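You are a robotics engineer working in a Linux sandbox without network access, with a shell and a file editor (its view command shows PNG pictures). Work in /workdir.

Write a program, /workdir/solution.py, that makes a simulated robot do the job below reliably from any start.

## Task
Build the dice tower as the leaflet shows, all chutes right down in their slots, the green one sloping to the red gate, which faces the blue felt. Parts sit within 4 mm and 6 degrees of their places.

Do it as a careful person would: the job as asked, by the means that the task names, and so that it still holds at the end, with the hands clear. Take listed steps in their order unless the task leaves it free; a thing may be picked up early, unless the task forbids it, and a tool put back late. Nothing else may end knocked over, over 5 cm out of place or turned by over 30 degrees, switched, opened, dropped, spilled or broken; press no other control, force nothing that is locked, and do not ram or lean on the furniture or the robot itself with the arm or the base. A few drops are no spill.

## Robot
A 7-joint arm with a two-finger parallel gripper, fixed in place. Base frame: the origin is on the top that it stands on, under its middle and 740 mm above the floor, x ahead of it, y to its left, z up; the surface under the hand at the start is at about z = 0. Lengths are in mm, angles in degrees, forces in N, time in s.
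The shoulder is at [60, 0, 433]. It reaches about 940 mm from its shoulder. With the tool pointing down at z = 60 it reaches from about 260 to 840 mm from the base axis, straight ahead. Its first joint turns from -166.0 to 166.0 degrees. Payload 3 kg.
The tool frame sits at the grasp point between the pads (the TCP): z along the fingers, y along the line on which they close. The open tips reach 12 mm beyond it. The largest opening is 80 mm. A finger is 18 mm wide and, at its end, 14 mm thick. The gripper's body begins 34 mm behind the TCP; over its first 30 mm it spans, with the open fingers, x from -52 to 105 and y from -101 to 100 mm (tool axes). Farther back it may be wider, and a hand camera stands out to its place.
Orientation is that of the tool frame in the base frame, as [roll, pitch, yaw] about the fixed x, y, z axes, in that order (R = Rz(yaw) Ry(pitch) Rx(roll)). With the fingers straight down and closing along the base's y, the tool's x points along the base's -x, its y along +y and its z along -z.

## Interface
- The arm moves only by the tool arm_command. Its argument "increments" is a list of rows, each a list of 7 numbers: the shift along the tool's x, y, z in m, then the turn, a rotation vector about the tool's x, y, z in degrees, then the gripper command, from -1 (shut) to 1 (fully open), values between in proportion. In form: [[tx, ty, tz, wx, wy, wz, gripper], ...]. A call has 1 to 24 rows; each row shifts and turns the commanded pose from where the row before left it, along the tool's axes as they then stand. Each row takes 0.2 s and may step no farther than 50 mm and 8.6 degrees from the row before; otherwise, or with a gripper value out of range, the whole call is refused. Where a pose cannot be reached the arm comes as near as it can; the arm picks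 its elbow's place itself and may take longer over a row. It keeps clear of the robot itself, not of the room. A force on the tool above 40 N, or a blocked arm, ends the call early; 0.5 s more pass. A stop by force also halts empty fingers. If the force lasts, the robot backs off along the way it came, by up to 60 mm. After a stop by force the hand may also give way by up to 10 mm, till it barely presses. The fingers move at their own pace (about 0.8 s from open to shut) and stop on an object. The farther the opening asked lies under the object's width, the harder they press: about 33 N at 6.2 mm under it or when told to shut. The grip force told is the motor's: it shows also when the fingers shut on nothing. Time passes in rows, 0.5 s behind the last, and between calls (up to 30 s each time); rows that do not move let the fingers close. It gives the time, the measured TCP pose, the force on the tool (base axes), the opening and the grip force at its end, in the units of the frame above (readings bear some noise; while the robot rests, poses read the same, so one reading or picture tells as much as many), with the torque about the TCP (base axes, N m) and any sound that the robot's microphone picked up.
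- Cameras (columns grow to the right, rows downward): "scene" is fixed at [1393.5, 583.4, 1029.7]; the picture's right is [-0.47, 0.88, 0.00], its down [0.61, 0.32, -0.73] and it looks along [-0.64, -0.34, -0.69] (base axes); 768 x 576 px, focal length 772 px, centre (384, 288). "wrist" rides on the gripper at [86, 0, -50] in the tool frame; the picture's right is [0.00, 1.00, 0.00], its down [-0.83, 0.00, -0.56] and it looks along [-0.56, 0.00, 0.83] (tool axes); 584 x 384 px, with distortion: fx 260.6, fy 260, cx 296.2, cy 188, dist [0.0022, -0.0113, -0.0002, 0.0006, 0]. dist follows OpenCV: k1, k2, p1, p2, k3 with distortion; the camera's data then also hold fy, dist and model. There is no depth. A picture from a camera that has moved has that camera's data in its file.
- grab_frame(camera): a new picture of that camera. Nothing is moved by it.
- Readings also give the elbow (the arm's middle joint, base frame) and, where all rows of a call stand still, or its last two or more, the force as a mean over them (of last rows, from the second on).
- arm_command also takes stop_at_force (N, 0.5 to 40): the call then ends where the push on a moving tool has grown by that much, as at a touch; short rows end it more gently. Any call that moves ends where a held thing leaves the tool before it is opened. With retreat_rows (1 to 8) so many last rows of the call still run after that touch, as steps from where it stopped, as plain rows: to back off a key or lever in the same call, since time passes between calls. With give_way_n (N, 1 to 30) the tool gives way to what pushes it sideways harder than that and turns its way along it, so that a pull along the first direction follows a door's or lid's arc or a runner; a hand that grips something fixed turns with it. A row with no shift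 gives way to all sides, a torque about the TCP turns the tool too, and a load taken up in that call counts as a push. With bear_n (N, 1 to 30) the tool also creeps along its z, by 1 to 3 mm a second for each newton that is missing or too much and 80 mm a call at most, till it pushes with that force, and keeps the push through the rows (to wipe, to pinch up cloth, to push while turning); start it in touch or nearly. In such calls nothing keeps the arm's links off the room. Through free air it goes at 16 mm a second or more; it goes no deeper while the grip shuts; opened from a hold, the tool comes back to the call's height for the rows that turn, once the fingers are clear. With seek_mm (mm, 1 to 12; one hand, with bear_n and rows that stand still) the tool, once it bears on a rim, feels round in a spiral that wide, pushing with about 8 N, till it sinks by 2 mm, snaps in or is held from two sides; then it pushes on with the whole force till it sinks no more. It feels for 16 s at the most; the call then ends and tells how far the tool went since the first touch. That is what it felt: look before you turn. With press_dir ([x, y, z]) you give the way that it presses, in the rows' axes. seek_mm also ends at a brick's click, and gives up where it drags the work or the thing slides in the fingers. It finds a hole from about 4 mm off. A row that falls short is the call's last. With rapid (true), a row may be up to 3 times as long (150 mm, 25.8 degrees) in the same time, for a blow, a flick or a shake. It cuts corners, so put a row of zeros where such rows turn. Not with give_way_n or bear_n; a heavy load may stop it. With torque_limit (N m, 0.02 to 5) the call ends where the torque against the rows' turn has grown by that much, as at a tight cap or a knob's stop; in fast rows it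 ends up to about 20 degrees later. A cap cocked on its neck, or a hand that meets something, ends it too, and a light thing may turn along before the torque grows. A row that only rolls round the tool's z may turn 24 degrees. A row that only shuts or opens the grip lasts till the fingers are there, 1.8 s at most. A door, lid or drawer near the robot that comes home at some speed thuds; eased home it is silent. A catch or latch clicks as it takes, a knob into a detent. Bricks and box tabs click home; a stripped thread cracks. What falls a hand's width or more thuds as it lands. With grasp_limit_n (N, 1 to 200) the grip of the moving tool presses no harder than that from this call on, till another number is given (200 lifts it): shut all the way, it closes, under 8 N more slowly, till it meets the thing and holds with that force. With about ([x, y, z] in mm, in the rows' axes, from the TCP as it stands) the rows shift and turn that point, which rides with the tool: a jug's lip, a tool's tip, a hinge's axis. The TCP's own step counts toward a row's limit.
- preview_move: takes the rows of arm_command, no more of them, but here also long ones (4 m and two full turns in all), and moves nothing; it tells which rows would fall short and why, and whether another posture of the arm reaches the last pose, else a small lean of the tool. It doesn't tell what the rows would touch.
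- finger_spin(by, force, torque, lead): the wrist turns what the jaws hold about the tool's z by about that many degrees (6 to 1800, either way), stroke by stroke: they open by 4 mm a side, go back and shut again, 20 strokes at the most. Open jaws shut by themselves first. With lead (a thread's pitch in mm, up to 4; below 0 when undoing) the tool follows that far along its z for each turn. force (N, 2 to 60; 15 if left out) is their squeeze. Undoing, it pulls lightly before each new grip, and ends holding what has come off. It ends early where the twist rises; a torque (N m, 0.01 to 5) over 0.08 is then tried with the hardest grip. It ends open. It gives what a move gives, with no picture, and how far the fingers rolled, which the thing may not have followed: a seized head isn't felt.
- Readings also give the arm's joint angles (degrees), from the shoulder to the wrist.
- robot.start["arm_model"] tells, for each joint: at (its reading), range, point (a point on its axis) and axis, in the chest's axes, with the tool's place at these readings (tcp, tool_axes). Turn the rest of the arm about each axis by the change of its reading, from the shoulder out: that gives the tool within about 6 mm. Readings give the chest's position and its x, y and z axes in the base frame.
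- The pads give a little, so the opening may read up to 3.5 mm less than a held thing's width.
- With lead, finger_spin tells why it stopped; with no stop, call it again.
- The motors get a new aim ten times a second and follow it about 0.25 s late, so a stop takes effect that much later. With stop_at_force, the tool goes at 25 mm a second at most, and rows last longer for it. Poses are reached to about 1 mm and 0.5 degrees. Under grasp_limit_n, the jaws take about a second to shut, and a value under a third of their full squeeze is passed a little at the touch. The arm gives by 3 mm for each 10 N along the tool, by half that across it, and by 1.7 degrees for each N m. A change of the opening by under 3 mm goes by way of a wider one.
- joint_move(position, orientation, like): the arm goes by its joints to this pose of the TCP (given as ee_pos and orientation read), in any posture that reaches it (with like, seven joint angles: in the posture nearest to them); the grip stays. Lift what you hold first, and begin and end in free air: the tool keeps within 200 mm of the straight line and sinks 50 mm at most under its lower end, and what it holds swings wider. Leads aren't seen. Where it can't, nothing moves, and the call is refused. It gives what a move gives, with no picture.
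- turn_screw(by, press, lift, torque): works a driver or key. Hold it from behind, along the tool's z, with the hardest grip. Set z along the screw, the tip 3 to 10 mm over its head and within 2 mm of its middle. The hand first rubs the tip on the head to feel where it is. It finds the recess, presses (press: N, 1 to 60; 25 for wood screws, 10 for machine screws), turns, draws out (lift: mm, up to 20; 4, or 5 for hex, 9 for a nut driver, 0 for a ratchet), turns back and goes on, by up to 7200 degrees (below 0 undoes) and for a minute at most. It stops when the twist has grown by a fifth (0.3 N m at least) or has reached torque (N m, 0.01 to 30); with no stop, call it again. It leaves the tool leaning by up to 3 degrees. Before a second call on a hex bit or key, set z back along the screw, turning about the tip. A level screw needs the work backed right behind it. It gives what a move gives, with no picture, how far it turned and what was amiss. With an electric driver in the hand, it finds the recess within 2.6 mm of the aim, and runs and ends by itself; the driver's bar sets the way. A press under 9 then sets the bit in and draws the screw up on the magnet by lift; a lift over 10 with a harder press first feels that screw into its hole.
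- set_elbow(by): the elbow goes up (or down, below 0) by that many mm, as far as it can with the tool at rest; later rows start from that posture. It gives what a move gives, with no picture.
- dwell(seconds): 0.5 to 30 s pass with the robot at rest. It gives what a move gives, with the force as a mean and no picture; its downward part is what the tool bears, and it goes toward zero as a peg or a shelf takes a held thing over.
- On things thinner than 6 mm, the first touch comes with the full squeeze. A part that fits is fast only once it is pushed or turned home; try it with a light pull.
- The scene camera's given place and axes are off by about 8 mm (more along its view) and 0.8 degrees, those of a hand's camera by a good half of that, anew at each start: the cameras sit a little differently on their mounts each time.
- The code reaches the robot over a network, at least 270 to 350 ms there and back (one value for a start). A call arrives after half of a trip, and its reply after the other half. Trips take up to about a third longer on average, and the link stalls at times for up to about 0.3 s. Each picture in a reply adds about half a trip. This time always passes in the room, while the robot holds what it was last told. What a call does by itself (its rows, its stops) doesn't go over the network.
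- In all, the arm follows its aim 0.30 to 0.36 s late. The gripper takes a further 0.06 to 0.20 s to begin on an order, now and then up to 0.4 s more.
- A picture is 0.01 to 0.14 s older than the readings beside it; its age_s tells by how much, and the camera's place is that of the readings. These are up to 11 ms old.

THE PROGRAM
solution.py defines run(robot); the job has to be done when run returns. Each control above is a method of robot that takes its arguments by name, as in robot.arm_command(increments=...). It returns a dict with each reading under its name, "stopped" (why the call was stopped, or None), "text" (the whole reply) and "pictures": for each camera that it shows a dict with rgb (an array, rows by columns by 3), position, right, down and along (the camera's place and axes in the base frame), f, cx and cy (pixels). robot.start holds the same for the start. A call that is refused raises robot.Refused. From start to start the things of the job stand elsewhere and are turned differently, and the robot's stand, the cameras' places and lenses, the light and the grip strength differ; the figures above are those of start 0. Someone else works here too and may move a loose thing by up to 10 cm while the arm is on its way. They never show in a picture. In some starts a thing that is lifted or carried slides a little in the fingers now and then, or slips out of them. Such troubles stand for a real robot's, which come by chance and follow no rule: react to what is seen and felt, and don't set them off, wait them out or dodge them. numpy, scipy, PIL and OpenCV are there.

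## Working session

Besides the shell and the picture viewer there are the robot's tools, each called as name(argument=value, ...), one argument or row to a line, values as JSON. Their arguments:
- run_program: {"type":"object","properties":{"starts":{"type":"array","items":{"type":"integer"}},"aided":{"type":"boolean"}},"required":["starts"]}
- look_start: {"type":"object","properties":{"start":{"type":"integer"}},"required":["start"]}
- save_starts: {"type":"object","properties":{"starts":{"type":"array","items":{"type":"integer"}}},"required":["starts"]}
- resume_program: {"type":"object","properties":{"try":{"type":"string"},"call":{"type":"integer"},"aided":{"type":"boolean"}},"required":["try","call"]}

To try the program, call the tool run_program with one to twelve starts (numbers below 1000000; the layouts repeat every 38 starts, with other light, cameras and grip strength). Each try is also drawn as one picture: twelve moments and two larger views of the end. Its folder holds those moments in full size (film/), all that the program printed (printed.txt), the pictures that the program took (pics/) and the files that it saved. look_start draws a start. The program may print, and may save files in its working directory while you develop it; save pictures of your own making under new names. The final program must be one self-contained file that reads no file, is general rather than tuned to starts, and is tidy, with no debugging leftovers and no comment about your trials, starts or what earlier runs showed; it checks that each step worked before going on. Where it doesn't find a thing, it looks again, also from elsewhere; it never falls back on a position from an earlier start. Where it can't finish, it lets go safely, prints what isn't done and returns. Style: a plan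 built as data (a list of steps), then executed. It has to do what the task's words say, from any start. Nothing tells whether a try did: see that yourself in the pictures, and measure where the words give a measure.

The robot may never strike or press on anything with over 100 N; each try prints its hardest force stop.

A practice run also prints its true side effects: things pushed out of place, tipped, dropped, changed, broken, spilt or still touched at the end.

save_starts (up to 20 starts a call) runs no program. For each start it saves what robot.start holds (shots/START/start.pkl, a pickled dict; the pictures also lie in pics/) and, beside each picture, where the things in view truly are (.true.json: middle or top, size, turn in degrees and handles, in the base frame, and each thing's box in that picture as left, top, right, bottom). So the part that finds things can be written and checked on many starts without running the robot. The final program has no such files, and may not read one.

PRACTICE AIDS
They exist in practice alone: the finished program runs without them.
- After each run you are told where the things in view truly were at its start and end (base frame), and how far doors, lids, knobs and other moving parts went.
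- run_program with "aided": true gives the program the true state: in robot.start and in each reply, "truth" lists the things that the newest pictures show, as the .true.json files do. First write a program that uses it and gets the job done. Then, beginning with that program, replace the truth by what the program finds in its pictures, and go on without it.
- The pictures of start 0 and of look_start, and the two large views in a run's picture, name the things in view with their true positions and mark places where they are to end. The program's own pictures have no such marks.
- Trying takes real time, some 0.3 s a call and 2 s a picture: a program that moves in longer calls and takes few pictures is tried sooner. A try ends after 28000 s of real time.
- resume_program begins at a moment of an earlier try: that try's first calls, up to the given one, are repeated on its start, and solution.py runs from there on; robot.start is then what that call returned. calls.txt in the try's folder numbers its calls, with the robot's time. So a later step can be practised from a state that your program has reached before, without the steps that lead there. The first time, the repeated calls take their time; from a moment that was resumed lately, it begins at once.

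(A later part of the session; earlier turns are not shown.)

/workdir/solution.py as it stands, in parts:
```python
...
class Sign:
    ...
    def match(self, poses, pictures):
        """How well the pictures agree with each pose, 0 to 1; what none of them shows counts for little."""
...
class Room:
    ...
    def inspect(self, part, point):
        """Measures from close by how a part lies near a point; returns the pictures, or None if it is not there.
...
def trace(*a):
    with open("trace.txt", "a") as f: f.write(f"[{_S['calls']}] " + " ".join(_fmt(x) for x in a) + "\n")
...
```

run_program(
  starts=[156,157,158,159,160,161,162,163,164,165,166,167],
  aided=true,
)

```text
start 156: the program ran to its end; ended at 674 s after 382 calls; force stops 0; side effects: none; picture: runs/045_start156/film.png
truly, at the start (base frame, mm): tower base middle [510.0, 169.0, 14.0], turned -13.0 degrees; long chute middle [346.0, 33.0, 42.0], turned 34.0 degrees; short chute middle [385.0, -25.0, 29.0], turned 34.0 degrees; short chute middle [424.0, -84.0, 29.0], turned 34.0 degrees; slotted side wall middle [332.0, -145.0, 95.0], turned 34.0 degrees; slotted side wall middle [293.0, -87.0, 95.0], turned -146.0 degrees; blue end wall middle [717.0, 329.0, 95.0], turned 53.0 degrees; red gate wall middle [773.0, 287.0, 95.0], turned 53.0 degrees; tower crown middle [785.0, 400.0, 23.0], turned -53.0 degrees; dice tower leaflet middle [321.0, 383.0, 133.0], turned 42.0 degrees
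truly, at the end (base frame, mm): tower base middle [510.0, 169.0, 14.0], turned -13.0 degrees; long chute middle [346.0, 33.0, 42.0], turned 34.0 degrees; short chute middle [385.0, -25.0, 29.0], turned 34.0 degrees; short chute middle [424.0, -84.0, 29.0], turned 34.0 degrees; slotted side wall middle [332.0, -145.0, 95.0], turned 34.0 degrees; slotted side wall middle [293.0, -87.0, 95.0], turned -146.0 degrees; blue end wall middle [717.0, 329.0, 95.0], turned 53.0 degrees; red gate wall middle [773.0, 287.0, 95.0], turned 53.0 degrees; tower crown middle [785.0, 400.0, 23.0], turned -53.0 degrees; dice tower leaflet middle [321.0, 383.0, 133.0], turned 42.0 degrees; tower chute tray middle [342.0, -60.0, 13.0], turned 34.0 degrees
Trying to stand the first side wall: test drop.
Trying to stand the first side wall: cannot find the first side wall.
Trying to stand the first side wall: cannot find the first side wall.
Trying to stand the first side wall: cannot find the first side wall.
Trying to stand the first side wall: cannot find the first side wall.
Trying to stand the first side wall: cannot find the first side wall.
Trying to stand the first side wall: cannot find the first side wall.
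Not done: stand the first side wall, stand the second side wall, keep the base to hand, slide in the green chute, slide in the middle chute, slide in the top chute, stand the red gate wall, stand the blue wall, put on the crown.

start 157: the program ran to its end; ended at 715 s after 354 calls; force stops 0; side effects: none; picture: runs/045_start157/film.png
truly, at the start (base frame, mm): tower base middle [514.0, 76.0, 14.0], turned -67.0 degrees; long chute middle [256.0, -45.0, 42.0], turned 55.0 degrees; short chute middle [313.0, -85.0, 29.0], turned 55.0 degrees; short chute middle [371.0, -124.0, 29.0], turned 55.0 degrees; slotted side wall middle [308.0, -215.0, 95.0], turned 55.0 degrees; slotted side wall middle [250.0, -175.0, 95.0], turned -125.0 degrees; blue end wall middle [682.0, 332.0, 95.0], turned 22.0 degrees; red gate wall middle [708.0, 267.0, 95.0], turned 22.0 degrees; tower crown middle [662.0, 391.0, 23.0], turned -147.0 degrees; tower chute tray middle [286.0, -133.0, 13.0], turned 55.0 degrees
truly, at the end (base frame, mm): tower base middle [514.0, 75.0, 14.0], turned -67.0 degrees; long chute middle [492.0, 127.0, 58.0], turned 23.0 degrees; short chute middle [497.0, 116.0, 114.0], turned 23.0 degrees; short chute middle [487.0, 135.0, 155.0], turned 23.0 degrees; slotted side wall middle [521.0, 138.0, 96.0], turned -67.0 degrees; slotted side wall middle [464.0, 114.0, 96.0], turned -67.0 degrees; blue end wall middle [480.0, 154.0, 96.0], turned 23.0 degrees; red gate wall middle [504.0, 97.0, 96.0], turned 23.0 degrees; tower crown middle [492.0, 125.0, 188.0], turned -157.0 degrees; dice tower leaflet middle [306.0, 343.0, 133.0], turned 42.0 degrees; tower wall tray middle [735.0, 348.0, 13.0], turned 22.0 degrees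; tower chute tray middle [285.0, -132.0, 13.0], turned 55.0 degrees
Trying to stand the red gate wall: test drop.
The dice tower is built.

start 158: the program ran to its end; ended at 817 s after 406 calls; force stops 0; side effects: none; picture: runs/045_start158/film.png
truly, at the start (base frame, mm): tower base middle [403.0, 378.0, 14.0], turned -97.0 degrees; long chute middle [663.0, 323.0, 42.0], turned 154.0 degrees; short chute middle [693.0, 386.0, 29.0], turned 154.0 degrees; short chute middle [723.0, 449.0, 29.0], turned 154.0 degrees; slotted side wall middle [822.0, 402.0, 95.0], turned 154.0 degrees; slotted side wall middle [792.0, 339.0, 95.0], turned -26.0 degrees; blue end wall middle [148.0, 411.0, 95.0], turned -172.0 degrees; red gate wall middle [139.0, 480.0, 95.0], turned -172.0 degrees; tower crown middle [46.0, 364.0, 23.0], turned -172.0 degrees; dice tower leaflet middle [390.0, 65.0, 133.0], turned 178.0 degrees; tower wall tray middle [93.0, 409.0, 13.0], turned -172.0 degrees
truly, at the end (base frame, mm): tower base middle [403.0, 378.0, 14.0], turned -97.0 degrees; long chute middle [410.0, 433.0, 58.0], turned 173.0 degrees; short chute middle [408.0, 422.0, 114.0], turned 173.0 degrees; short chute middle [410.0, 443.0, 155.0], turned 173.0 degrees; slotted side wall middle [440.0, 429.0, 96.0], turned -97.0 degrees; slotted side wall middle [378.0, 436.0, 96.0], turned -97.0 degrees; blue end wall middle [413.0, 463.0, 96.0], turned 173.0 degrees; red gate wall middle [406.0, 402.0, 96.0], turned -7.0 degrees; tower crown middle [409.0, 433.0, 188.0], turned 173.0 degrees; tower wall tray middle [93.0, 409.0, 13.0], turned -172.0 degrees; tower chute tray middle [744.0, 366.0, 13.0], turned 154.0 degrees; dice tower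 leaflet middle [390.0, 65.0, 133.0], turned 178.0 degrees
Trying to stand the red gate wall: the red wall is gone from its place.
The dice tower is built.

start 159: the program ran to its end; ended at 994 s after 459 calls; force stops 0; side effects: none; picture: runs/045_start159/film.png
truly, at the start (base frame, mm): tower base middle [252.0, -450.0, 14.0], turned 85.0 degrees; long chute middle [250.0, -720.0, 42.0], turned 103.0 degrees; short chute middle [319.0, -704.0, 29.0], turned 103.0 degrees; short chute middle [387.0, -689.0, 29.0], turned 103.0 degrees; slotted side wall middle [411.0, -796.0, 95.0], turned 103.0 degrees; slotted side wall middle [343.0, -812.0, 95.0], turned -77.0 degrees; blue end wall middle [323.0, -212.0, 95.0], turned 93.0 degrees; red gate wall middle [393.0, -208.0, 95.0], turned 93.0 degrees; tower crown middle [334.0, -89.0, 23.0], turned 13.0 degrees; tower wall tray middle [325.0, -156.0, 13.0], turned 93.0 degrees; dice tower leaflet middle [5.0, -486.0, 133.0], turned 83.0 degrees
truly, at the end (base frame, mm): tower base middle [252.0, -452.0, 14.0], turned 73.0 degrees; long chute middle [234.0, -505.0, 58.0], turned 163.0 degrees; short chute middle [239.0, -494.0, 114.0], turned 163.0 degrees; short chute middle [233.0, -515.0, 155.0], turned 163.0 degrees; slotted side wall middle [206.0, -495.0, 96.0], turned 73.0 degrees; slotted side wall middle [265.0, -514.0, 96.0], turned 73.0 degrees; blue end wall middle [226.0, -534.0, 96.0], turned -17.0 degrees; red gate wall middle [244.0, -475.0, 96.0], turned -17.0 degrees; tower crown middle [235.0, -505.0, 188.0], turned -17.0 degrees; dice tower leaflet middle [5.0, -486.0, 133.0], turned 83.0 degrees; tower chute tray middle [335.0, -757.0, 13.0], turned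 103.0 degrees; tower wall tray middle [326.0, -157.0, 13.0], turned 93.0 degrees
Trying to stand the blue wall: the blue wall is gone from its place.
The dice tower is built.

start 160: the program ran to its end; ended at 764 s after 368 calls; force stops 0; side effects: none; picture: runs/045_start160/film.png
truly, at the start (base frame, mm): tower base middle [518.0, 337.0, 14.0], turned -71.0 degrees; long chute middle [751.0, 239.0, 42.0], turned -167.0 degrees; short chute middle [736.0, 307.0, 29.0], turned -167.0 degrees; short chute middle [720.0, 375.0, 29.0], turned -167.0 degrees; slotted side wall middle [827.0, 400.0, 95.0], turned -167.0 degrees; slotted side wall middle [843.0, 332.0, 95.0], turned 13.0 degrees; blue end wall middle [213.0, 360.0, 95.0], turned -167.0 degrees; red gate wall middle [198.0, 428.0, 95.0], turned -167.0 degrees; tower crown middle [96.0, 359.0, 23.0], turned -155.0 degrees; dice tower leaflet middle [454.0, 33.0, 133.0], turned -179.0 degrees; tower wall tray middle [159.0, 352.0, 13.0], turned -167.0 degrees
truly, at the end (base frame, mm): tower base middle [518.0, 337.0, 14.0], turned -71.0 degrees; long chute middle [500.0, 391.0, 58.0], turned -161.0 degrees; short chute middle [503.0, 379.0, 114.0], turned 19.0 degrees; short chute middle [497.0, 400.0, 155.0], turned -161.0 degrees; slotted side wall middle [529.0, 399.0, 96.0], turned -71.0 degrees; slotted side wall middle [471.0, 380.0, 96.0], turned -71.0 degrees; blue end wall middle [490.0, 419.0, 96.0], turned -161.0 degrees; red gate wall middle [510.0, 360.0, 96.0], turned -161.0 degrees; tower crown middle [500.0, 390.0, 188.0], turned 109.0 degrees; tower chute tray middle [788.0, 326.0, 13.0], turned -167.0 degrees; dice tower leaflet middle [454.0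, 33.0, 133.0], turned -179.0 degrees
Trying to slide in the middle chute: the arm was stopped (stopped in row 6: the held thing left the tool; the commanded pose is now the measured one).
Trying to put on the crown: the crown has moved.
The dice tower is built.

start 161: the program ran to its end; ended at 875 s after 398 calls; force stops 0; side effects: none; picture: runs/045_start161/film.png
truly, at the start (base frame, mm): tower base middle [588.0, 192.0, 14.0], turned -77.0 degrees; long chute middle [330.0, 83.0, 42.0], turned 40.0 degrees; short chute middle [375.0, 30.0, 29.0], turned 40.0 degrees; short chute middle [420.0, -23.0, 29.0], turned 40.0 degrees; slotted side wall middle [336.0, -95.0, 95.0], turned 40.0 degrees; slotted side wall middle [291.0, -41.0, 95.0], turned -140.0 degrees; blue end wall middle [701.0, 389.0, 95.0], turned 47.0 degrees; red gate wall middle [752.0, 342.0, 95.0], turned 47.0 degrees; tower crown middle [670.0, 459.0, 23.0], turned 151.0 degrees; dice tower leaflet middle [323.0, 430.0, 133.0], turned 37.0 degrees
truly, at the end (base frame, mm): tower base middle [588.0, 193.0, 14.0], turned -76.0 degrees; long chute middle [576.0, 247.0, 58.0], turned 14.0 degrees; short chute middle [579.0, 236.0, 114.0], turned 14.0 degrees; short chute middle [574.0, 257.0, 155.0], turned 14.0 degrees; slotted side wall middle [606.0, 253.0, 96.0], turned -76.0 degrees; slotted side wall middle [546.0, 239.0, 96.0], turned -76.0 degrees; blue end wall middle [568.0, 276.0, 96.0], turned 14.0 degrees; red gate wall middle [583.0, 216.0, 96.0], turned -166.0 degrees; tower crown middle [576.0, 246.0, 188.0], turned 104.0 degrees; dice tower leaflet middle [323.0, 430.0, 133.0], turned 37.0 degrees; tower wall tray middle [742.0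, 426.0, 13.0], turned 47.0 degrees
Trying to stand the red gate wall: the red wall is gone from its place.
The dice tower is built.

start 162: the program ran to its end; ended at 981 s after 481 calls; force stops 0; side effects: none; picture: runs/045_start162/film.png
truly, at the start (base frame, mm): tower base middle [503.0, 157.0, 14.0], turned -89.0 degrees; short chute middle [376.0, -80.0, 29.0], turned 43.0 degrees; short chute middle [424.0, -132.0, 29.0], turned 43.0 degrees; slotted side wall middle [343.0, -206.0, 95.0], turned 43.0 degrees; slotted side wall middle [296.0, -155.0, 95.0], turned -137.0 degrees; blue end wall middle [706.0, 324.0, 95.0], turned 50.0 degrees; red gate wall middle [760.0, 279.0, 95.0], turned 50.0 degrees; tower crown middle [663.0, 384.0, 23.0], turned 63.0 degrees; tower chute tray middle [339.0, -121.0, 13.0], turned 43.0 degrees
truly, at the end (base frame, mm): tower base middle [523.0, 156.0, 14.0], turned -89.0 degrees; long chute middle [523.0, 212.0, 58.0], turned 1.0 degrees; short chute middle [522.0, 200.0, 114.0], turned 1.0 degrees; short chute middle [521.0, 222.0, 155.0], turned -179.0 degrees; slotted side wall middle [553.0, 212.0, 96.0], turned -89.0 degrees; slotted side wall middle [491.0, 211.0, 96.0], turned -89.0 degrees; blue end wall middle [522.0, 242.0, 96.0], turned -179.0 degrees; red gate wall middle [523.0, 181.0, 96.0], turned 1.0 degrees; tower crown middle [522.0, 212.0, 188.0], turned 1.0 degrees; dice tower leaflet middle [309.0, 374.0, 133.0], turned 29.0 degrees; tower wall tray middle [745.0, 361.0, 13.0], turned 50.0 degrees
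Trying to slide in the green chute: the arm was stopped (the held thing left the tool; the commanded pose is now the measured one).
Trying to stand the red gate wall: test drop.
Trying to stand the blue wall: the blue wall is gone from its place.
The dice tower is built.

start 163: the program ran to its end; ended at 786 s after 389 calls; force stops 0; side effects: none; picture: runs/045_start163/film.png
truly, at the start (base frame, mm): tower base middle [434.0, -340.0, 14.0], turned -129.0 degrees; long chute middle [184.0, -293.0, 42.0], turned 11.0 degrees; short chute middle [197.0, -362.0, 29.0], turned 11.0 degrees; short chute middle [211.0, -430.0, 29.0], turned 11.0 degrees; slotted side wall middle [103.0, -451.0, 95.0], turned 11.0 degrees; slotted side wall middle [89.0, -383.0, 95.0], turned -169.0 degrees; blue end wall middle [755.0, -359.0, 95.0], turned -7.0 degrees; red gate wall middle [746.0, -428.0, 95.0], turned -7.0 degrees; tower crown middle [612.0, -481.0, 15.0], turned 177.0 degrees; dice tower leaflet middle [503.0, -70.0, 133.0], turned -9.0 degrees
truly, at the end (base frame, mm): tower base middle [448.0, -353.0, 14.0], turned -129.0 degrees; long chute middle [484.0, -310.0, 58.0], turned 141.0 degrees; short chute middle [476.0, -319.0, 114.0], turned -39.0 degrees; short chute middle [489.0, -302.0, 155.0], turned 141.0 degrees; slotted side wall middle [507.0, -330.0, 96.0], turned -129.0 degrees; slotted side wall middle [459.0, -291.0, 96.0], turned -129.0 degrees; blue end wall middle [502.0, -287.0, 96.0], turned -39.0 degrees; red gate wall middle [463.0, -334.0, 96.0], turned -39.0 degrees; tower crown middle [483.0, -311.0, 188.0], turned -129.0 degrees; dice tower leaflet middle [503.0, -70.0, 133.0], turned -9.0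 degrees; tower chute tray middle [144.0, -375.0, 13.0], turned 11.0 degrees; tower wall tray middle [809.0, -370.0, 13.0], turned -7.0 degrees
Trying to stand the red gate wall: test drop.
Trying to put on the crown: the crown has moved.
The dice tower is built.

start 164: the program ran to its end; ended at 769 s after 360 calls; force stops 0; side effects: none; picture: runs/045_start164/film.png
truly, at the start (base frame, mm): tower base middle [446.0, 357.0, 14.0], turned 11.0 degrees; long chute middle [757.0, 238.0, 42.0], turned -155.0 degrees; short chute middle [727.0, 302.0, 29.0], turned -155.0 degrees; short chute middle [698.0, 365.0, 29.0], turned -155.0 degrees; slotted side wall middle [798.0, 411.0, 95.0], turned -155.0 degrees; slotted side wall middle [827.0, 348.0, 95.0], turned 25.0 degrees; blue end wall middle [186.0, 317.0, 95.0], turned -172.0 degrees; red gate wall middle [177.0, 386.0, 95.0], turned -172.0 degrees; tower crown middle [74.0, 334.0, 23.0], turned -149.0 degrees; dice tower leaflet middle [460.0, 20.0, 133.0], turned 174.0 degrees
truly, at the end (base frame, mm): tower base middle [446.0, 357.0, 14.0], turned -29.0 degrees; long chute middle [397.0, 385.0, 58.0], turned -119.0 degrees; short chute middle [407.0, 379.0, 114.0], turned -119.0 degrees; short chute middle [388.0, 389.0, 155.0], turned -119.0 degrees; slotted side wall middle [413.0, 410.0, 96.0], turned -29.0 degrees; slotted side wall middle [382.0, 357.0, 96.0], turned -29.0 degrees; blue end wall middle [371.0, 399.0, 96.0], turned -119.0 degrees; red gate wall middle [424.0, 369.0, 96.0], turned -119.0 degrees; tower crown middle [398.0, 383.0, 188.0], turned 151.0 degrees; tower wall tray middle [131.0, 314.0, 13.0], turned -172.0 degrees; dice tower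 leaflet middle [460.0, 20.0, 133.0], turned 174.0 degrees; tower chute tray middle [775.0, 329.0, 13.0], turned -155.0 degrees
Trying to stand the red gate wall: test drop.
The dice tower is built.

start 165: the program ran to its end; ended at 803 s after 387 calls; force stops 0; side effects: none; picture: runs/045_start165/film.png
truly, at the start (base frame, mm): tower base middle [439.0, 334.0, 14.0], turned 63.0 degrees; long chute middle [737.0, 238.0, 42.0], turned -173.0 degrees; short chute middle [728.0, 308.0, 29.0], turned -173.0 degrees; short chute middle [719.0, 377.0, 29.0], turned -173.0 degrees; slotted side wall middle [828.0, 391.0, 95.0], turned -173.0 degrees; slotted side wall middle [837.0, 322.0, 95.0], turned 7.0 degrees; blue end wall middle [201.0, 332.0, 95.0], turned 175.0 degrees; red gate wall middle [207.0, 402.0, 95.0], turned 175.0 degrees; tower crown middle [89.0, 366.0, 23.0], turned -173.0 degrees; tower wall tray middle [147.0, 341.0, 13.0], turned 175.0 degrees; dice tower leaflet middle [453.0, 23.0, 133.0], turned 173.0 degrees
truly, at the end (base frame, mm): tower base middle [448.0, 352.0, 14.0], turned 76.0 degrees; long chute middle [434.0, 297.0, 58.0], turned 166.0 degrees; short chute middle [437.0, 309.0, 114.0], turned 166.0 degrees; short chute middle [433.0, 288.0, 155.0], turned 166.0 degrees; slotted side wall middle [405.0, 306.0, 96.0], turned 76.0 degrees; slotted side wall middle [465.0, 291.0, 96.0], turned 76.0 degrees; blue end wall middle [427.0, 268.0, 96.0], turned 166.0 degrees; red gate wall middle [442.0, 328.0, 96.0], turned -14.0 degrees; tower crown middle [435.0, 298.0, 188.0], turned 166.0 degrees; dice tower leaflet middle [453.0, 23.0, 133.0], turned 173.0 degrees; tower wall tray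 middle [147.0, 341.0, 13.0], turned 175.0 degrees; tower chute tray middle [782.0, 317.0, 13.0], turned -172.0 degrees
Trying to stand the red gate wall: the red wall is gone from its place.
The dice tower is built.

start 166: the program ran to its end; ended at 678 s after 327 calls; force stops 0; side effects: none; picture: runs/045_start166/film.png
truly, at the start (base frame, mm): tower base middle [443.0, 380.0, 14.0], turned 122.0 degrees; long chute middle [741.0, 243.0, 42.0], turned -171.0 degrees; short chute middle [730.0, 312.0, 29.0], turned -171.0 degrees; short chute middle [719.0, 381.0, 29.0], turned -171.0 degrees; slotted side wall middle [827.0, 399.0, 95.0], turned -171.0 degrees; slotted side wall middle [839.0, 330.0, 95.0], turned 9.0 degrees; blue end wall middle [208.0, 333.0, 95.0], turned -173.0 degrees; red gate wall middle [200.0, 402.0, 95.0], turned -173.0 degrees; tower crown middle [106.0, 316.0, 23.0], turned -152.0 degrees; dice tower leaflet middle [468.0, 7.0, 133.0], turned 165.0 degrees
truly, at the end (base frame, mm): tower base middle [443.0, 380.0, 14.0], turned 122.0 degrees; long chute middle [473.0, 333.0, 58.0], turned -148.0 degrees; short chute middle [477.0, 324.0, 155.0], turned -148.0 degrees; slotted side wall middle [446.0, 317.0, 96.0], turned 122.0 degrees; slotted side wall middle [498.0, 350.0, 96.0], turned 122.0 degrees; blue end wall middle [489.0, 308.0, 96.0], turned -148.0 degrees; red gate wall middle [456.0, 360.0, 96.0], turned -148.0 degrees; tower crown middle [472.0, 333.0, 188.0], turned 122.0 degrees; tower chute tray middle [784.0, 327.0, 13.0], turned -171.0 degrees; dice tower leaflet middle [468.0, 7.0, 133.0], turned 165.0 degrees; tower wall tray middle [153.0, 331.0, 13.0], turned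 -173.0 degrees
The dice tower is built.

start 167: the program ran to its end; ended at 710 s after 357 calls; force stops 0; side effects: none; picture: runs/045_start167/film.png
truly, at the start (base frame, mm): tower base middle [557.0, 173.0, 14.0], turned -86.0 degrees; long chute middle [303.0, 17.0, 42.0], turned 41.0 degrees; short chute middle [349.0, -35.0, 29.0], turned 41.0 degrees; short chute middle [395.0, -88.0, 29.0], turned 41.0 degrees; slotted side wall middle [266.0, -108.0, 95.0], turned -139.0 degrees; blue end wall middle [700.0, 338.0, 95.0], turned 55.0 degrees; red gate wall middle [757.0, 298.0, 95.0], turned 55.0 degrees; tower crown middle [798.0, 396.0, 23.0], turned 14.0 degrees; tower chute tray middle [311.0, -75.0, 13.0], turned 41.0 degrees
truly, at the end (base frame, mm): tower base middle [557.0, 173.0, 14.0], turned -86.0 degrees; long chute middle [553.0, 229.0, 58.0], turned 4.0 degrees; short chute middle [553.0, 218.0, 114.0], turned 4.0 degrees; short chute middle [552.0, 239.0, 155.0], turned -176.0 degrees; slotted side wall middle [584.0, 231.0, 96.0], turned -86.0 degrees; slotted side wall middle [522.0, 226.0, 96.0], turned -86.0 degrees; blue end wall middle [551.0, 259.0, 96.0], turned 4.0 degrees; red gate wall middle [555.0, 198.0, 96.0], turned 4.0 degrees; tower crown middle [553.0, 228.0, 188.0], turned 4.0 degrees; tower wall tray middle [735.0, 380.0, 13.0], turned 55.0 degrees; dice tower leaflet middle [288.0, 374.0, 133.0], turned 41.0 degrees; tower chute tray middle [310.0, -75.0, 13.0], turned 41.0 degrees
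Trying to stand the red gate wall: test drop.
The dice tower is built.
```

```bash
cd /workdir; cp final_v14.py solution.py; cat > rep3.py <<'E'
import glob,re,sys
for d in sorted(glob.glob(f'runs/{sys.argv[1]}*')):
    T=open(d+'/trace.txt').read(); print(d)
    for blk in T.split('==== step')[1:]:
        out=''
        for l in blk.splitlines():
            m=re.match(r'\[\d+\] (NOTE (.*)|feel (\w+) \[.*?\] (\S+)|TROUBLE(.*)|(inspect.*))',l)
            if m: out+=(' <'+m[2].replace('first ','').replace('second ','')+'>' if m[2] else ' %.0f'%float(m[4]) if m[3] else ' !!'+m[5] if m[5] else ' {'+m[6]+'}')
        if '<' in out or '!!' in out: print('   ',blk[:3],out[:520])
E
python3 rep3.py 045
```

```text
runs/045_start156
     3   <TESTBACK side wall> !! Trouble('test drop') <recover False>
     3   !! Trouble('cannot find the first side wall') <recover True>
     3   <hop refused 3> <hop refused 2> <hop refused 1> <hop refused 0> !! Trouble('cannot find the first side wall') <recover False>
     3   !! Trouble('cannot find the first side wall') <recover True>
     3   !! Trouble('cannot find the first side wall') <recover False>
     3   !! Trouble('cannot find the first side wall') <recover True>
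     3   !! Trouble('cannot find the first side wall') <recover True>
runs/045_start157
     3   <TESTSWING side wall 2.00 4.14> 24 <ledge 4.76> <swing 2.00> 1
     4   <TESTSWING side wall -2.54 9.41> 29 <ledge 10.13> <swing -1.75> 1
     9   <TESTBACK red wall> !! Trouble('test drop') <recover False>
     10  <TESTSWING blue wall -0.22 3.67> 13
runs/045_start158
     3   <TESTSWING side wall -1.97 5.33> 24 <ledge 5.52> <swing -1.25> 1
     4   <TESTSWING side wall -0.68 5.33> 6
     9   <TESTSWING red wall 5.81 5.16> 24 <ledge 6.81> 17 !! Trouble('the red wall is gone from its place') <recover False>
     10  <TESTSWING blue wall -4.36 6.86> 26 <ledge 8.37> <swing -4.00> 11
runs/045_start159
     3   <TESTSWING side wall -2.16 4.53> 25 <ledge 5.13> <swing 0.50> 19 19 19 19 19 19 19 19 19 19 19 19 <ledge 0.30> <swing -0.75> 20 19 4
     4   <TESTSWING side wall 4.70 4.64> 24 <ledge 5.39> <swing 4.00> 19 20 1
     9   <TESTSWING red wall 2.25 8.11> 27 <ledge 9.18> <swing 3.00> 19 1
     10  <TESTSWING blue wall 5.01 3.73> 23 <ledge 5.56> 17 !! Trouble('the blue wall is gone from its place') <recover False>
     10  {inspect 0.74 [ 323.66 -566.62   49.32] [-0.97 -0.    0.23]} {inspect 0.86 [ 343.   -574.28   43.8 ] [ 0.99  0.   -0.13]} -0 18 <ledge 0.53> 17 14
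runs/045_start160
     4   <TESTSWING side wall 2.42 7.95> 27 <ledge 8.48> <swing 2.25> 1
     7   !! Trouble('the arm was stopped (stopped in row 6: the held thing left the tool; the commanded pose is now the measured one)') <recover False>
     9   <TESTSWING red wall -4.60 3.76> 22 <ledge 4.91> <swing -4.25> 1
     10  <TESTSWING blue wall 0.72 9.09> 18 <ledge 9.09> 13
     11  !! Trouble('the crown has moved') <recover False>
runs/045_start161
     3   <TESTSWING side wall 2.17 4.18> 23 <ledge 4.33> <swing 2.00> 1
     4   <TESTSWING side wall -6.32 6.85> 26 <ledge 7.96> <swing -6.50> 1
     9   <TESTSWING red wall 3.72 8.25> 27 <ledge 9.60> 17 !! Trouble('the red wall is gone from its place') <recover False>
     10  <TESTSWING blue wall 1.07 5.70> 14
runs/045_start162
     3   <TESTSWING side wall -4.73 6.72> 26 <ledge 7.59> <swing -4.75> 1
     4   <TESTSWING side wall 6.02 9.73> 29 <ledge 10.80> <swing 6.00> 1
     6   !! Trouble('the arm was stopped (the held thing left the tool; the commanded pose is now the measured one)') <recover False>
     9   <TESTBACK red wall> !! Trouble('test drop') <recover False>
     10  <TESTSWING blue wall 6.29 5.14> 24 <ledge 6.82> 17 !! Trouble('the blue wall is gone from its place') <recover False>
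runs/045_start163
     3   <TESTSWING side wall -1.20 9.29> 29 <ledge 9.79> <swing -1.50> 1
     4   <TESTSWING side wall -4.77 4.49> 24 <ledge 5.55> <swing -5.00> 1
     9   <TESTBACK red wall> !! Trouble('test drop') <recover False>
     10  <TESTSWING blue wall 1.60 6.81> 26 <ledge 7.79> <swing 1.75> 11
     11  !! Trouble('the crown has moved') <recover False>
runs/045_start164
     3   <TESTSWING side wall 5.87 6.14> 25 <ledge 7.54> <swing 4.50> 20 20 20 20 20 20 21 20 20 1
     4   <TESTSWING side wall 1.15 3.70> 4
     9   <TESTBACK red wall> !! Trouble('test drop') <recover False>
runs/045_start165
     4   <TESTSWING side wall 1.05 4.45> 5
     6   <hop refused 3> -1
     9   <TESTSWING red wall -5.99 8.41> 27 <ledge 10.04> 17 !! Trouble('the red wall is gone from its place') <recover False>
runs/045_start166
     3   <TESTSWING side wall -6.94 6.32> 25 <ledge 7.36> <swing -6.75> 1
     4   <TESTSWING side wall 1.85 8.91> 29 <ledge 9.53> <swing 1.25> 20 20 0
     9   <TESTSWING red wall 1.14 8.75> 29 <ledge 9.02> <swing 1.00> 20 0
     10  <TESTSWING blue wall 0.03 9.16> 19 <ledge 9.36> 11
runs/045_start167
     3   <TESTSWING side wall 0.91 8.35> 9
     4   <TESTSWING side wall 5.05 8.22> <hop refused 3> 27 <ledge 9.22> <swing 4.25> 1
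     9   <TESTBACK red wall> !! Trouble('test drop') <recover False>
     10  <TESTSWING blue wall 2.77 8.14> 27 <ledge 9.01> <swing 3.00> 13
```

```bash
cd /workdir && ls && wc -l src/* && cat src/j_*
```

```text
ba.py
ba2.py
ba3.py
cal1.py
cal2.py
col.py
cr.py
dev.py
dev_tail.py
drop_tail.py
dset.py
e1.py
e1.txt
e10.py
e11.py
e12.py
e13.py
e14.py
e15.py
e2.py
e2.txt
e3.py
e4.py
e5.py
e6.py
e7.py
e8.py
e9.py
e_a.py
e_b.py
e_c.py
e_d.py
ease.py
ease2.py
ease3.py
ed.py
exp1.py
exp_tail.py
fallen.pkl
final.py
final_v11.py
final_v12.py
final_v13.py
final_v14.py
final_v7.py
fit0.py
he13.npy
he24.npy
held.pkl
held2.pkl
held2.py
held_set.py
k.py
layouts.pkl
lib0.py
mk.sh
mont.py
multi.py
o1.txt
o2.txt
old
pics
pv.py
rawpic.py
reach.py
rep.py
rep2.py
rep3.py
rs_real.txt
rsim.py
runs
shots
show.py
sim.py
sim_a.txt
sim_a2.txt
sim_b.txt
sim_b2.txt
slides.py
solution.py
src
src_v1
src_v10
src_v11
src_v12
src_v13
src_v14
src_v2
src_v3
src_v4
src_v5
src_v6
src_v7
src_v8
src_v9
st.py
start0
strip.py
t1.py
t2.py
t200.py
t3.py
t4.py
t5.py
t6.py
t7.py
t8.py
t9.py
t_144.py
t_337.py
t_337b.py
t_base.py
t_crown.py
t_cs.py
t_cv.py
t_d2.py
t_d3.py
t_diag.py
t_ins.py
t_leaf.py
t_leaf2.py
t_leaf3.py
t_leaf4.py
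t_leaf5.py
t_n2.py
t_nw.py
t_ref.py
t_right.py
t_seek.py
t_slide.py
t_spot.py
t_st.py
t_sw.py
t_sw2.py
t_sw3.py
t_sw4.py
t_tilt.py
t_tr.py
t_tray.py
t_tray2.py
t_tray3.py
t_v.py
t_white.py
t_white2.py
tab.py
top.py
top2.py
util.py
v
wf.py
   101 src/a_geom.py
   119 src/b_kin.py
   154 src/c_plan.py
   165 src/d_kit.py
   445 src/e_vision.py
   118 src/f_hand.py
   370 src/g_room.py
   140 src/h_grips.py
   397 src/i_handle.py
   278 src/j_build.py
    45 src/k_plan.py
  2332 total

# ---------------------------------------------------------------------------------- building

RIM_GRIPS = [(shift(x, y, 26) @ rz(yaw + turn) @ DOWN, x / 600)
             for x, y, yaw in ((15, 47, 0), (15, -47, 0), (60, 47, 0), (60, -47, 0), (102, 0, 90)) for turn in (0, 180)]
# Moves of the base with their costs; those that leave it within 45 mm and 27 degrees of its place come first.
BASE_MOVES = sorted(((np.hypot(x, y) / 500 + abs(turn) / 300 + 0.15 * (np.hypot(x, y) > 45 or abs(turn) > 27),
                      shift(x, y) @ rz(turn))
                     for x, y, turn in grid(span(60, 7), span(60, 7), (0, 13, -13, 26, -26, 40, -40, 55, -55, 70, -70))),
                    key=lambda option: option[0])


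class Builder(Handler):
    """Puts the parts into the tower."""

    # ---- making room

    def reach_of(self, fittings, base):
        """How easily the arm gets to the hardest of some parts' places, with the base at a pose."""
        boxes, least = self.boxes(["base", *self.built, *(fitting.part for fitting in fittings)]), 1.0
        for fitting in fittings:
            best = 0.0
            for path in self.paths(fitting, fitting.grips[0].pose, base @ TOWER):
                if best < least:
                    best = usable_postures([path[0], path[-1]], boxes, finger_balls(14), 8.0)[1].max(initial=best)
            least = min(least, best)
        return least

    def base_fits(self, target):
        """Whether the base can slide to a pose without touching anything or nearing the table's front edge."""
        base, table = self.things["base"].pose, inv(self.table_frame())
        rim = np.array([apply(between(base, target, share), border(105, 50, 8, 9).tolist() + grid(
            (-105, 105), (-50, 50), 8).tolist()) for share in np.linspace(0, 1, 7)])
        room = box_clearance(np.pad(rim, ((0, 0), (0, 0), (0, 1))), self.boxes(["base", *self.built]) + STAND)
        return room.min() >= min(room[0], 12) and (table @ target)[1, 3] >= min((table @ base)[1, 3] - 5, -40)

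    def base_grip(self, target):
        """A grip on the rim of the base's felt tray that can slide it to a pose: the tool's path and first posture."""
        base, best, choice = self.things["base"].pose, -np.inf, None
        for grip, cost in RIM_GRIPS:
            slide = [between(base, target, share) @ grip for share in np.linspace(0, 1, 4)]
            path = [up(50) @ slide[0], *slide, up(50) @ slide[-1]]
            value, _, q = best_posture([path], self.boxes(["base", *self.built]), self.hand.q, finger_balls(24), 8.0)
            if value - cost > best and rate(q[None], path[:2], self.boxes(["base"]), finger_balls(24))[0] > 0:
                best, choice = value - cost, (grip, q)
        return choice

    def slide_base(self, target, grip, q):
        """Takes the base by its rim and slides it on the table."""
        hand, base = self.hand, self.things["base"]
        self.go(q)
        hand.set_jaws(24)
        if not self.confirm_base(self.picture()):
            self.locate("base")
            raise Trouble("the base has moved")
        self.way_out = [up(50) @ base.pose @ grip]
        hand.move(up(25) @ base.pose @ grip, mm=10)
        if hand.feel(base.pose @ grip, force=8, mm=3):
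            raise Trouble("the fingers met something at the base")
        hand.set_jaws(0)
        trace("closed on rim", hand.opening)
        if abs(hand.opening - 5.5) < 2.5:
            hand.feel(*(between(base.pose, target, share) @ grip for share in np.linspace(0, 1, 6)[1:]), force=20, mm=3)
            self.set_pose("base", level(hand.aim @ inv(grip)))
        hand.set_jaws(24)
        self.way_out = [up(50) @ hand.aim]
        self.leave()
        if not self.measure("base", [self.picture()], (3, 3, 0, 0, 0, 2), 0.5):
            self.locate("base")

    def make_room(self, fittings):
        """Turns and shifts the base, as little as will do, if the arm cannot get at the places of these parts."""
        for _ in range(3):
            base = self.things["base"].pose
            now = self.reach_of(fittings, base)
            trace("reach", now)
            if now > 0.4:
                return
            best, choice = now + 0.1, None
            for cost, move in BASE_MOVES:
                if 0.7 - cost < best:
                    break
                if self.base_fits(base @ move):
                    ease = self.reach_of(fittings, base @ move)
                    grip = self.base_grip(base @ move) if min(ease, 0.7) - cost > best else None
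                    if grip:
                        best, choice = min(ease, 0.7) - cost, (base @ move, *grip)
            if choice is None:
                break
            trace("slide base", untwist(inv(base) @ choice[0]), best)
            self.slide_base(*choice)
        if self.reach_of(fittings, self.things["base"].pose) <= 0:
            raise Trouble("the arm cannot get at the tower")

    # ---- picking

    def view_plate(self, part):
        """Measures a plate where it stands, and which way round; returns the picture if it is there."""
        height = part.shape.middle[2] * 2
        yaw = heading(part.pose[:3, 0])
        picture = self.look(apply(part.pose, (0, 0, height * 0.62)),
                            [yaw + turn for turn in (55, 125, -55, -125, 80, -100, 100, -80)],
                            (42, 52), (190, 230) if height > 100 else (140, 180), part)
        poses = [part.pose @ rz(turn) for turn in (0, 180)[:1 + (part.shape is SIDE_WALL)]]
        pose, quality = best_fit([picture], part, poses, self.known([part.name]), [(4, 3, 0.1, 0.2, 0.1, 1.2)])
        if quality < 0.45:
            return None
        part.pose = pose
        return picture

    def view_crown(self, crown):
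        centre = apply(crown.pose, crown.shape.middle)
        picture = self.look(centre, outward(centre, 0, 40, -40, 80, -80, 120, -120, 180), (70, 58, 45), (160, 200, 260), crown)
        return picture if self.measure("crown", [picture], (2.5, 2.5, 0.3, 0, 0, 2), 0.45) else None

    def find(self, part):
        """Returns a close picture of a part where it waits, or None; looks further round if it has been moved."""
        if part.shape is not CROWN:
            picture = self.view_plate(part)
            if picture is None and part.name in self.racked:
                with contextlib.suppress(Trouble):
                    self.locate(RACKS[part.name][0])
                picture = self.view_plate(part)
            return picture
        picture = self.view_crown(part) if part.pose is not None else None
        for name in ("crown", "wall tray", "base", "chute tray"):
            pose = self.things[name].pose
            if picture is None and pose is not None and self.spot_crown(self.overview(pose[:3, 3]), pose[:3, 3], 300):
                picture = self.view_crown(part)
        return picture

    def pick(self, part, fitting):
        """Takes a part from where it stands ready; if it is not there or cannot be taken, it counts as astray."""
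        picture = None
        with contextlib.suppress(OutOfReach):
            picture = self.find(part)
        choice = picture and self.choose_grip(part, fitting.grips, fitting)
        if choice:
            self.take(part, *choice, [picture])
            return
        self.unrack(part)
        self.astray[part.name] = (self.tower if part.pose is None else part.pose)[:3, 3]
        self.make_room([fitting])
        raise Trouble(f"the {part.name} does not stand ready")

    # ---- placing

    def aim_at(self, part, fitting, seat, picture):
        """Where a picture from the hand shows the seat to be, or None if the tower has moved."""
        self.check_hold(part, picture)
        seen = self.confirm_base(picture)
        place = self.tower @ seat
        offsets = []
        for name in fitting.guides:
            wall = self.things[name]
            seen |= self.measure(name, [picture], (0.4, 0.4, 0.1, 0.8, 0.2, 0.5), 0.55, (0, 0, TAB))
            offsets.append(apply(wall.pose, Z * (seat @ shift(*part.shape.middle))[2, 3]))
            trace("wall", name, untwist(inv(self.tower) @ wall.pose)[[0, 1, 5]], apply(inv(self.tower), offsets[-1]))
        if not seen:
            return None
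        if offsets:
            middle = apply(inv(self.tower), np.mean(offsets[:2], 0))
            if len(offsets) > 2:
                middle[0] = apply(inv(self.tower), np.mean(offsets[2:], 0))[0]
            place = self.tower @ shift(*middle[:2]) @ seat
        return place

    def carry(self, part, fitting):
        """Brings the held part to the mouth of its seat; returns the seat and the hand's error there."""
        hand = self.hand
        for _ in range(3):
            seat = fitting.seats[self.bring(part, fitting)]
            place = self.aim_at(part, fitting, seat, self.picture())
            if place is not None:
                way = [shift(*self.tower[:3, :3] @ offset) @ place @ inv(part.pose) for offset in fitting.approach]
                self.way_out = way[1::-1]
                if hand.feel(way[1], force=5, mm=4):
                    raise Trouble(f"the {part.name} met something on its way")
                if hand.feel(way[2], force=5, mm=2.5):
                    hand.move(shift(*4 * place[:3, 2]) @ hand.aim)
                hand.rest()
                picture = self.picture()
                place = self.aim_at(part, fitting, seat, picture)
                if place is not None:
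                    return place, self.hand_error(part, picture)
                self.leave()
            self.locate("base")
        raise Trouble("the base does not stay in its place")

    def press(self, part, fitting, turn, along):
        """Presses on a plate's top edge, so far from its middle, with the shut fingertips; tells how high it stands."""
        hand = self.hand
        grip = part.pose @ frame(turn, part.shape.middle * 2 + along * X - turn @ fingertip(turn)) @ frame(turn.T)
        over = [grip @ up(height) @ frame(turn) for height in (22, 6, -6, 50)]
        rise = (inv(part.pose) @ over[0])[2, 3] - (inv(part.pose) @ hand.aim)[2, 3]
        hand.move(shift(*rise * part.pose[:3, 2]) @ hand.aim, over[0], mm=6)
        self.way_out = over[3:]
        hand.set_jaws(0)
        if not hand.feel(over[1], force=fitting.force, mm=2.5):
            hand.feel(over[2], force=fitting.force)
        trace("press", along, (inv(grip) @ hand.pose)[2, 3])
        return (inv(grip) @ hand.pose)[2, 3]

    def press_home(self, part, fitting):
        """Presses a plate down till the depth of the touch shows that it is home; if it is cocked, on either end."""
        if abs((inv(part.pose) @ self.hand.aim)[1, 1]) < 0.9:
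            paths = [[part.pose @ up(height) @ grip.pose for height in (75, 35)] for grip in fitting.grips]
            _, _, q = best_posture(paths, self.boxes([part.name]), self.hand.q, NO_LOAD)
            if q is not None:
                self.go(q)
        turn = (inv(part.pose) @ self.hand.aim)[:3, :3]
        height = self.press(part, fitting, turn, 0)
        if height > 3:
            for along in (14, -14, 14, 0):
                height = self.press(part, fitting, turn, along)
        if height < -4:
            self.built.remove(part.name)
            self.astray[part.name], part.pose = part.pose[:3, 3], None
            raise Trouble(f"the {part.name} is gone from its place")
        if height > 3:
            raise Trouble(f"the {part.name} is not home")
        self.leave()
        self.measure(part.name, [self.picture()], (0.5, 0.5, 1, 1, 0.5, 0.5), 0.4)

    def check_crown(self, crown):
        """Sees that the crown sits right down on the walls."""
        self.leave()
        seat = crown.pose
        seen = self.measure(crown.name, [self.picture()], (1, 1, 4, 2, 2, 1), 0.4)
        distance, angle = gap(seat, crown.pose)
        trace("crown", seen, distance, angle)
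        if not seen or distance > 4 or angle > 4:
            self.built.remove(crown.name)
            self.astray[crown.name] = seat[:3, 3]
            raise Trouble("the crown does not sit")

    def install(self, name):
        part, fitting = self.things[name], FITTINGS[name]
        for _ in range(3):
            if name in self.astray:
                self.rescue(part)
        if name in self.astray:
            raise Trouble(f"the {name} cannot be stood up")
        if name not in self.built:
            if not part.held:
                self.pick(part, fitting)
            place, error = self.carry(part, fitting)
            self.feel_in(part, fitting, place, error)
            self.release(part, place, shift(*75 * place[:3, 2]) @ self.hand.aim)
            self.built.append(name)
        if part.shape is CROWN:
            self.check_crown(part)
        else:
            self.press_home(part, fitting)

    # ---- when something has gone wrong

    def recover(self, afresh):
        """Gets the hand into free air and notes a lost part; for a fresh start, a held one is set down."""
        self.hand.rest()
        part = self.in_hand()
        if part and self.hand.opening < 2:
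            self.astray[part.name] = apply(self.hand.pose @ part.pose, part.shape.middle)
            part.pose, part.held = None, False
        self.leave()
        if afresh and self.in_hand():
            self.put_down(part, self.berths(part))

    def stand_down(self):
        """Leaves the hand empty and clear of the work."""
        hand = self.hand
        try:
            self.recover(afresh=True)
        except Trouble:
            if self.in_hand():
                self.lower(self.in_hand())
        hand.move(up(np.clip(300 - hand.aim[2, 3], 0, 60)) @ hand.aim)
```

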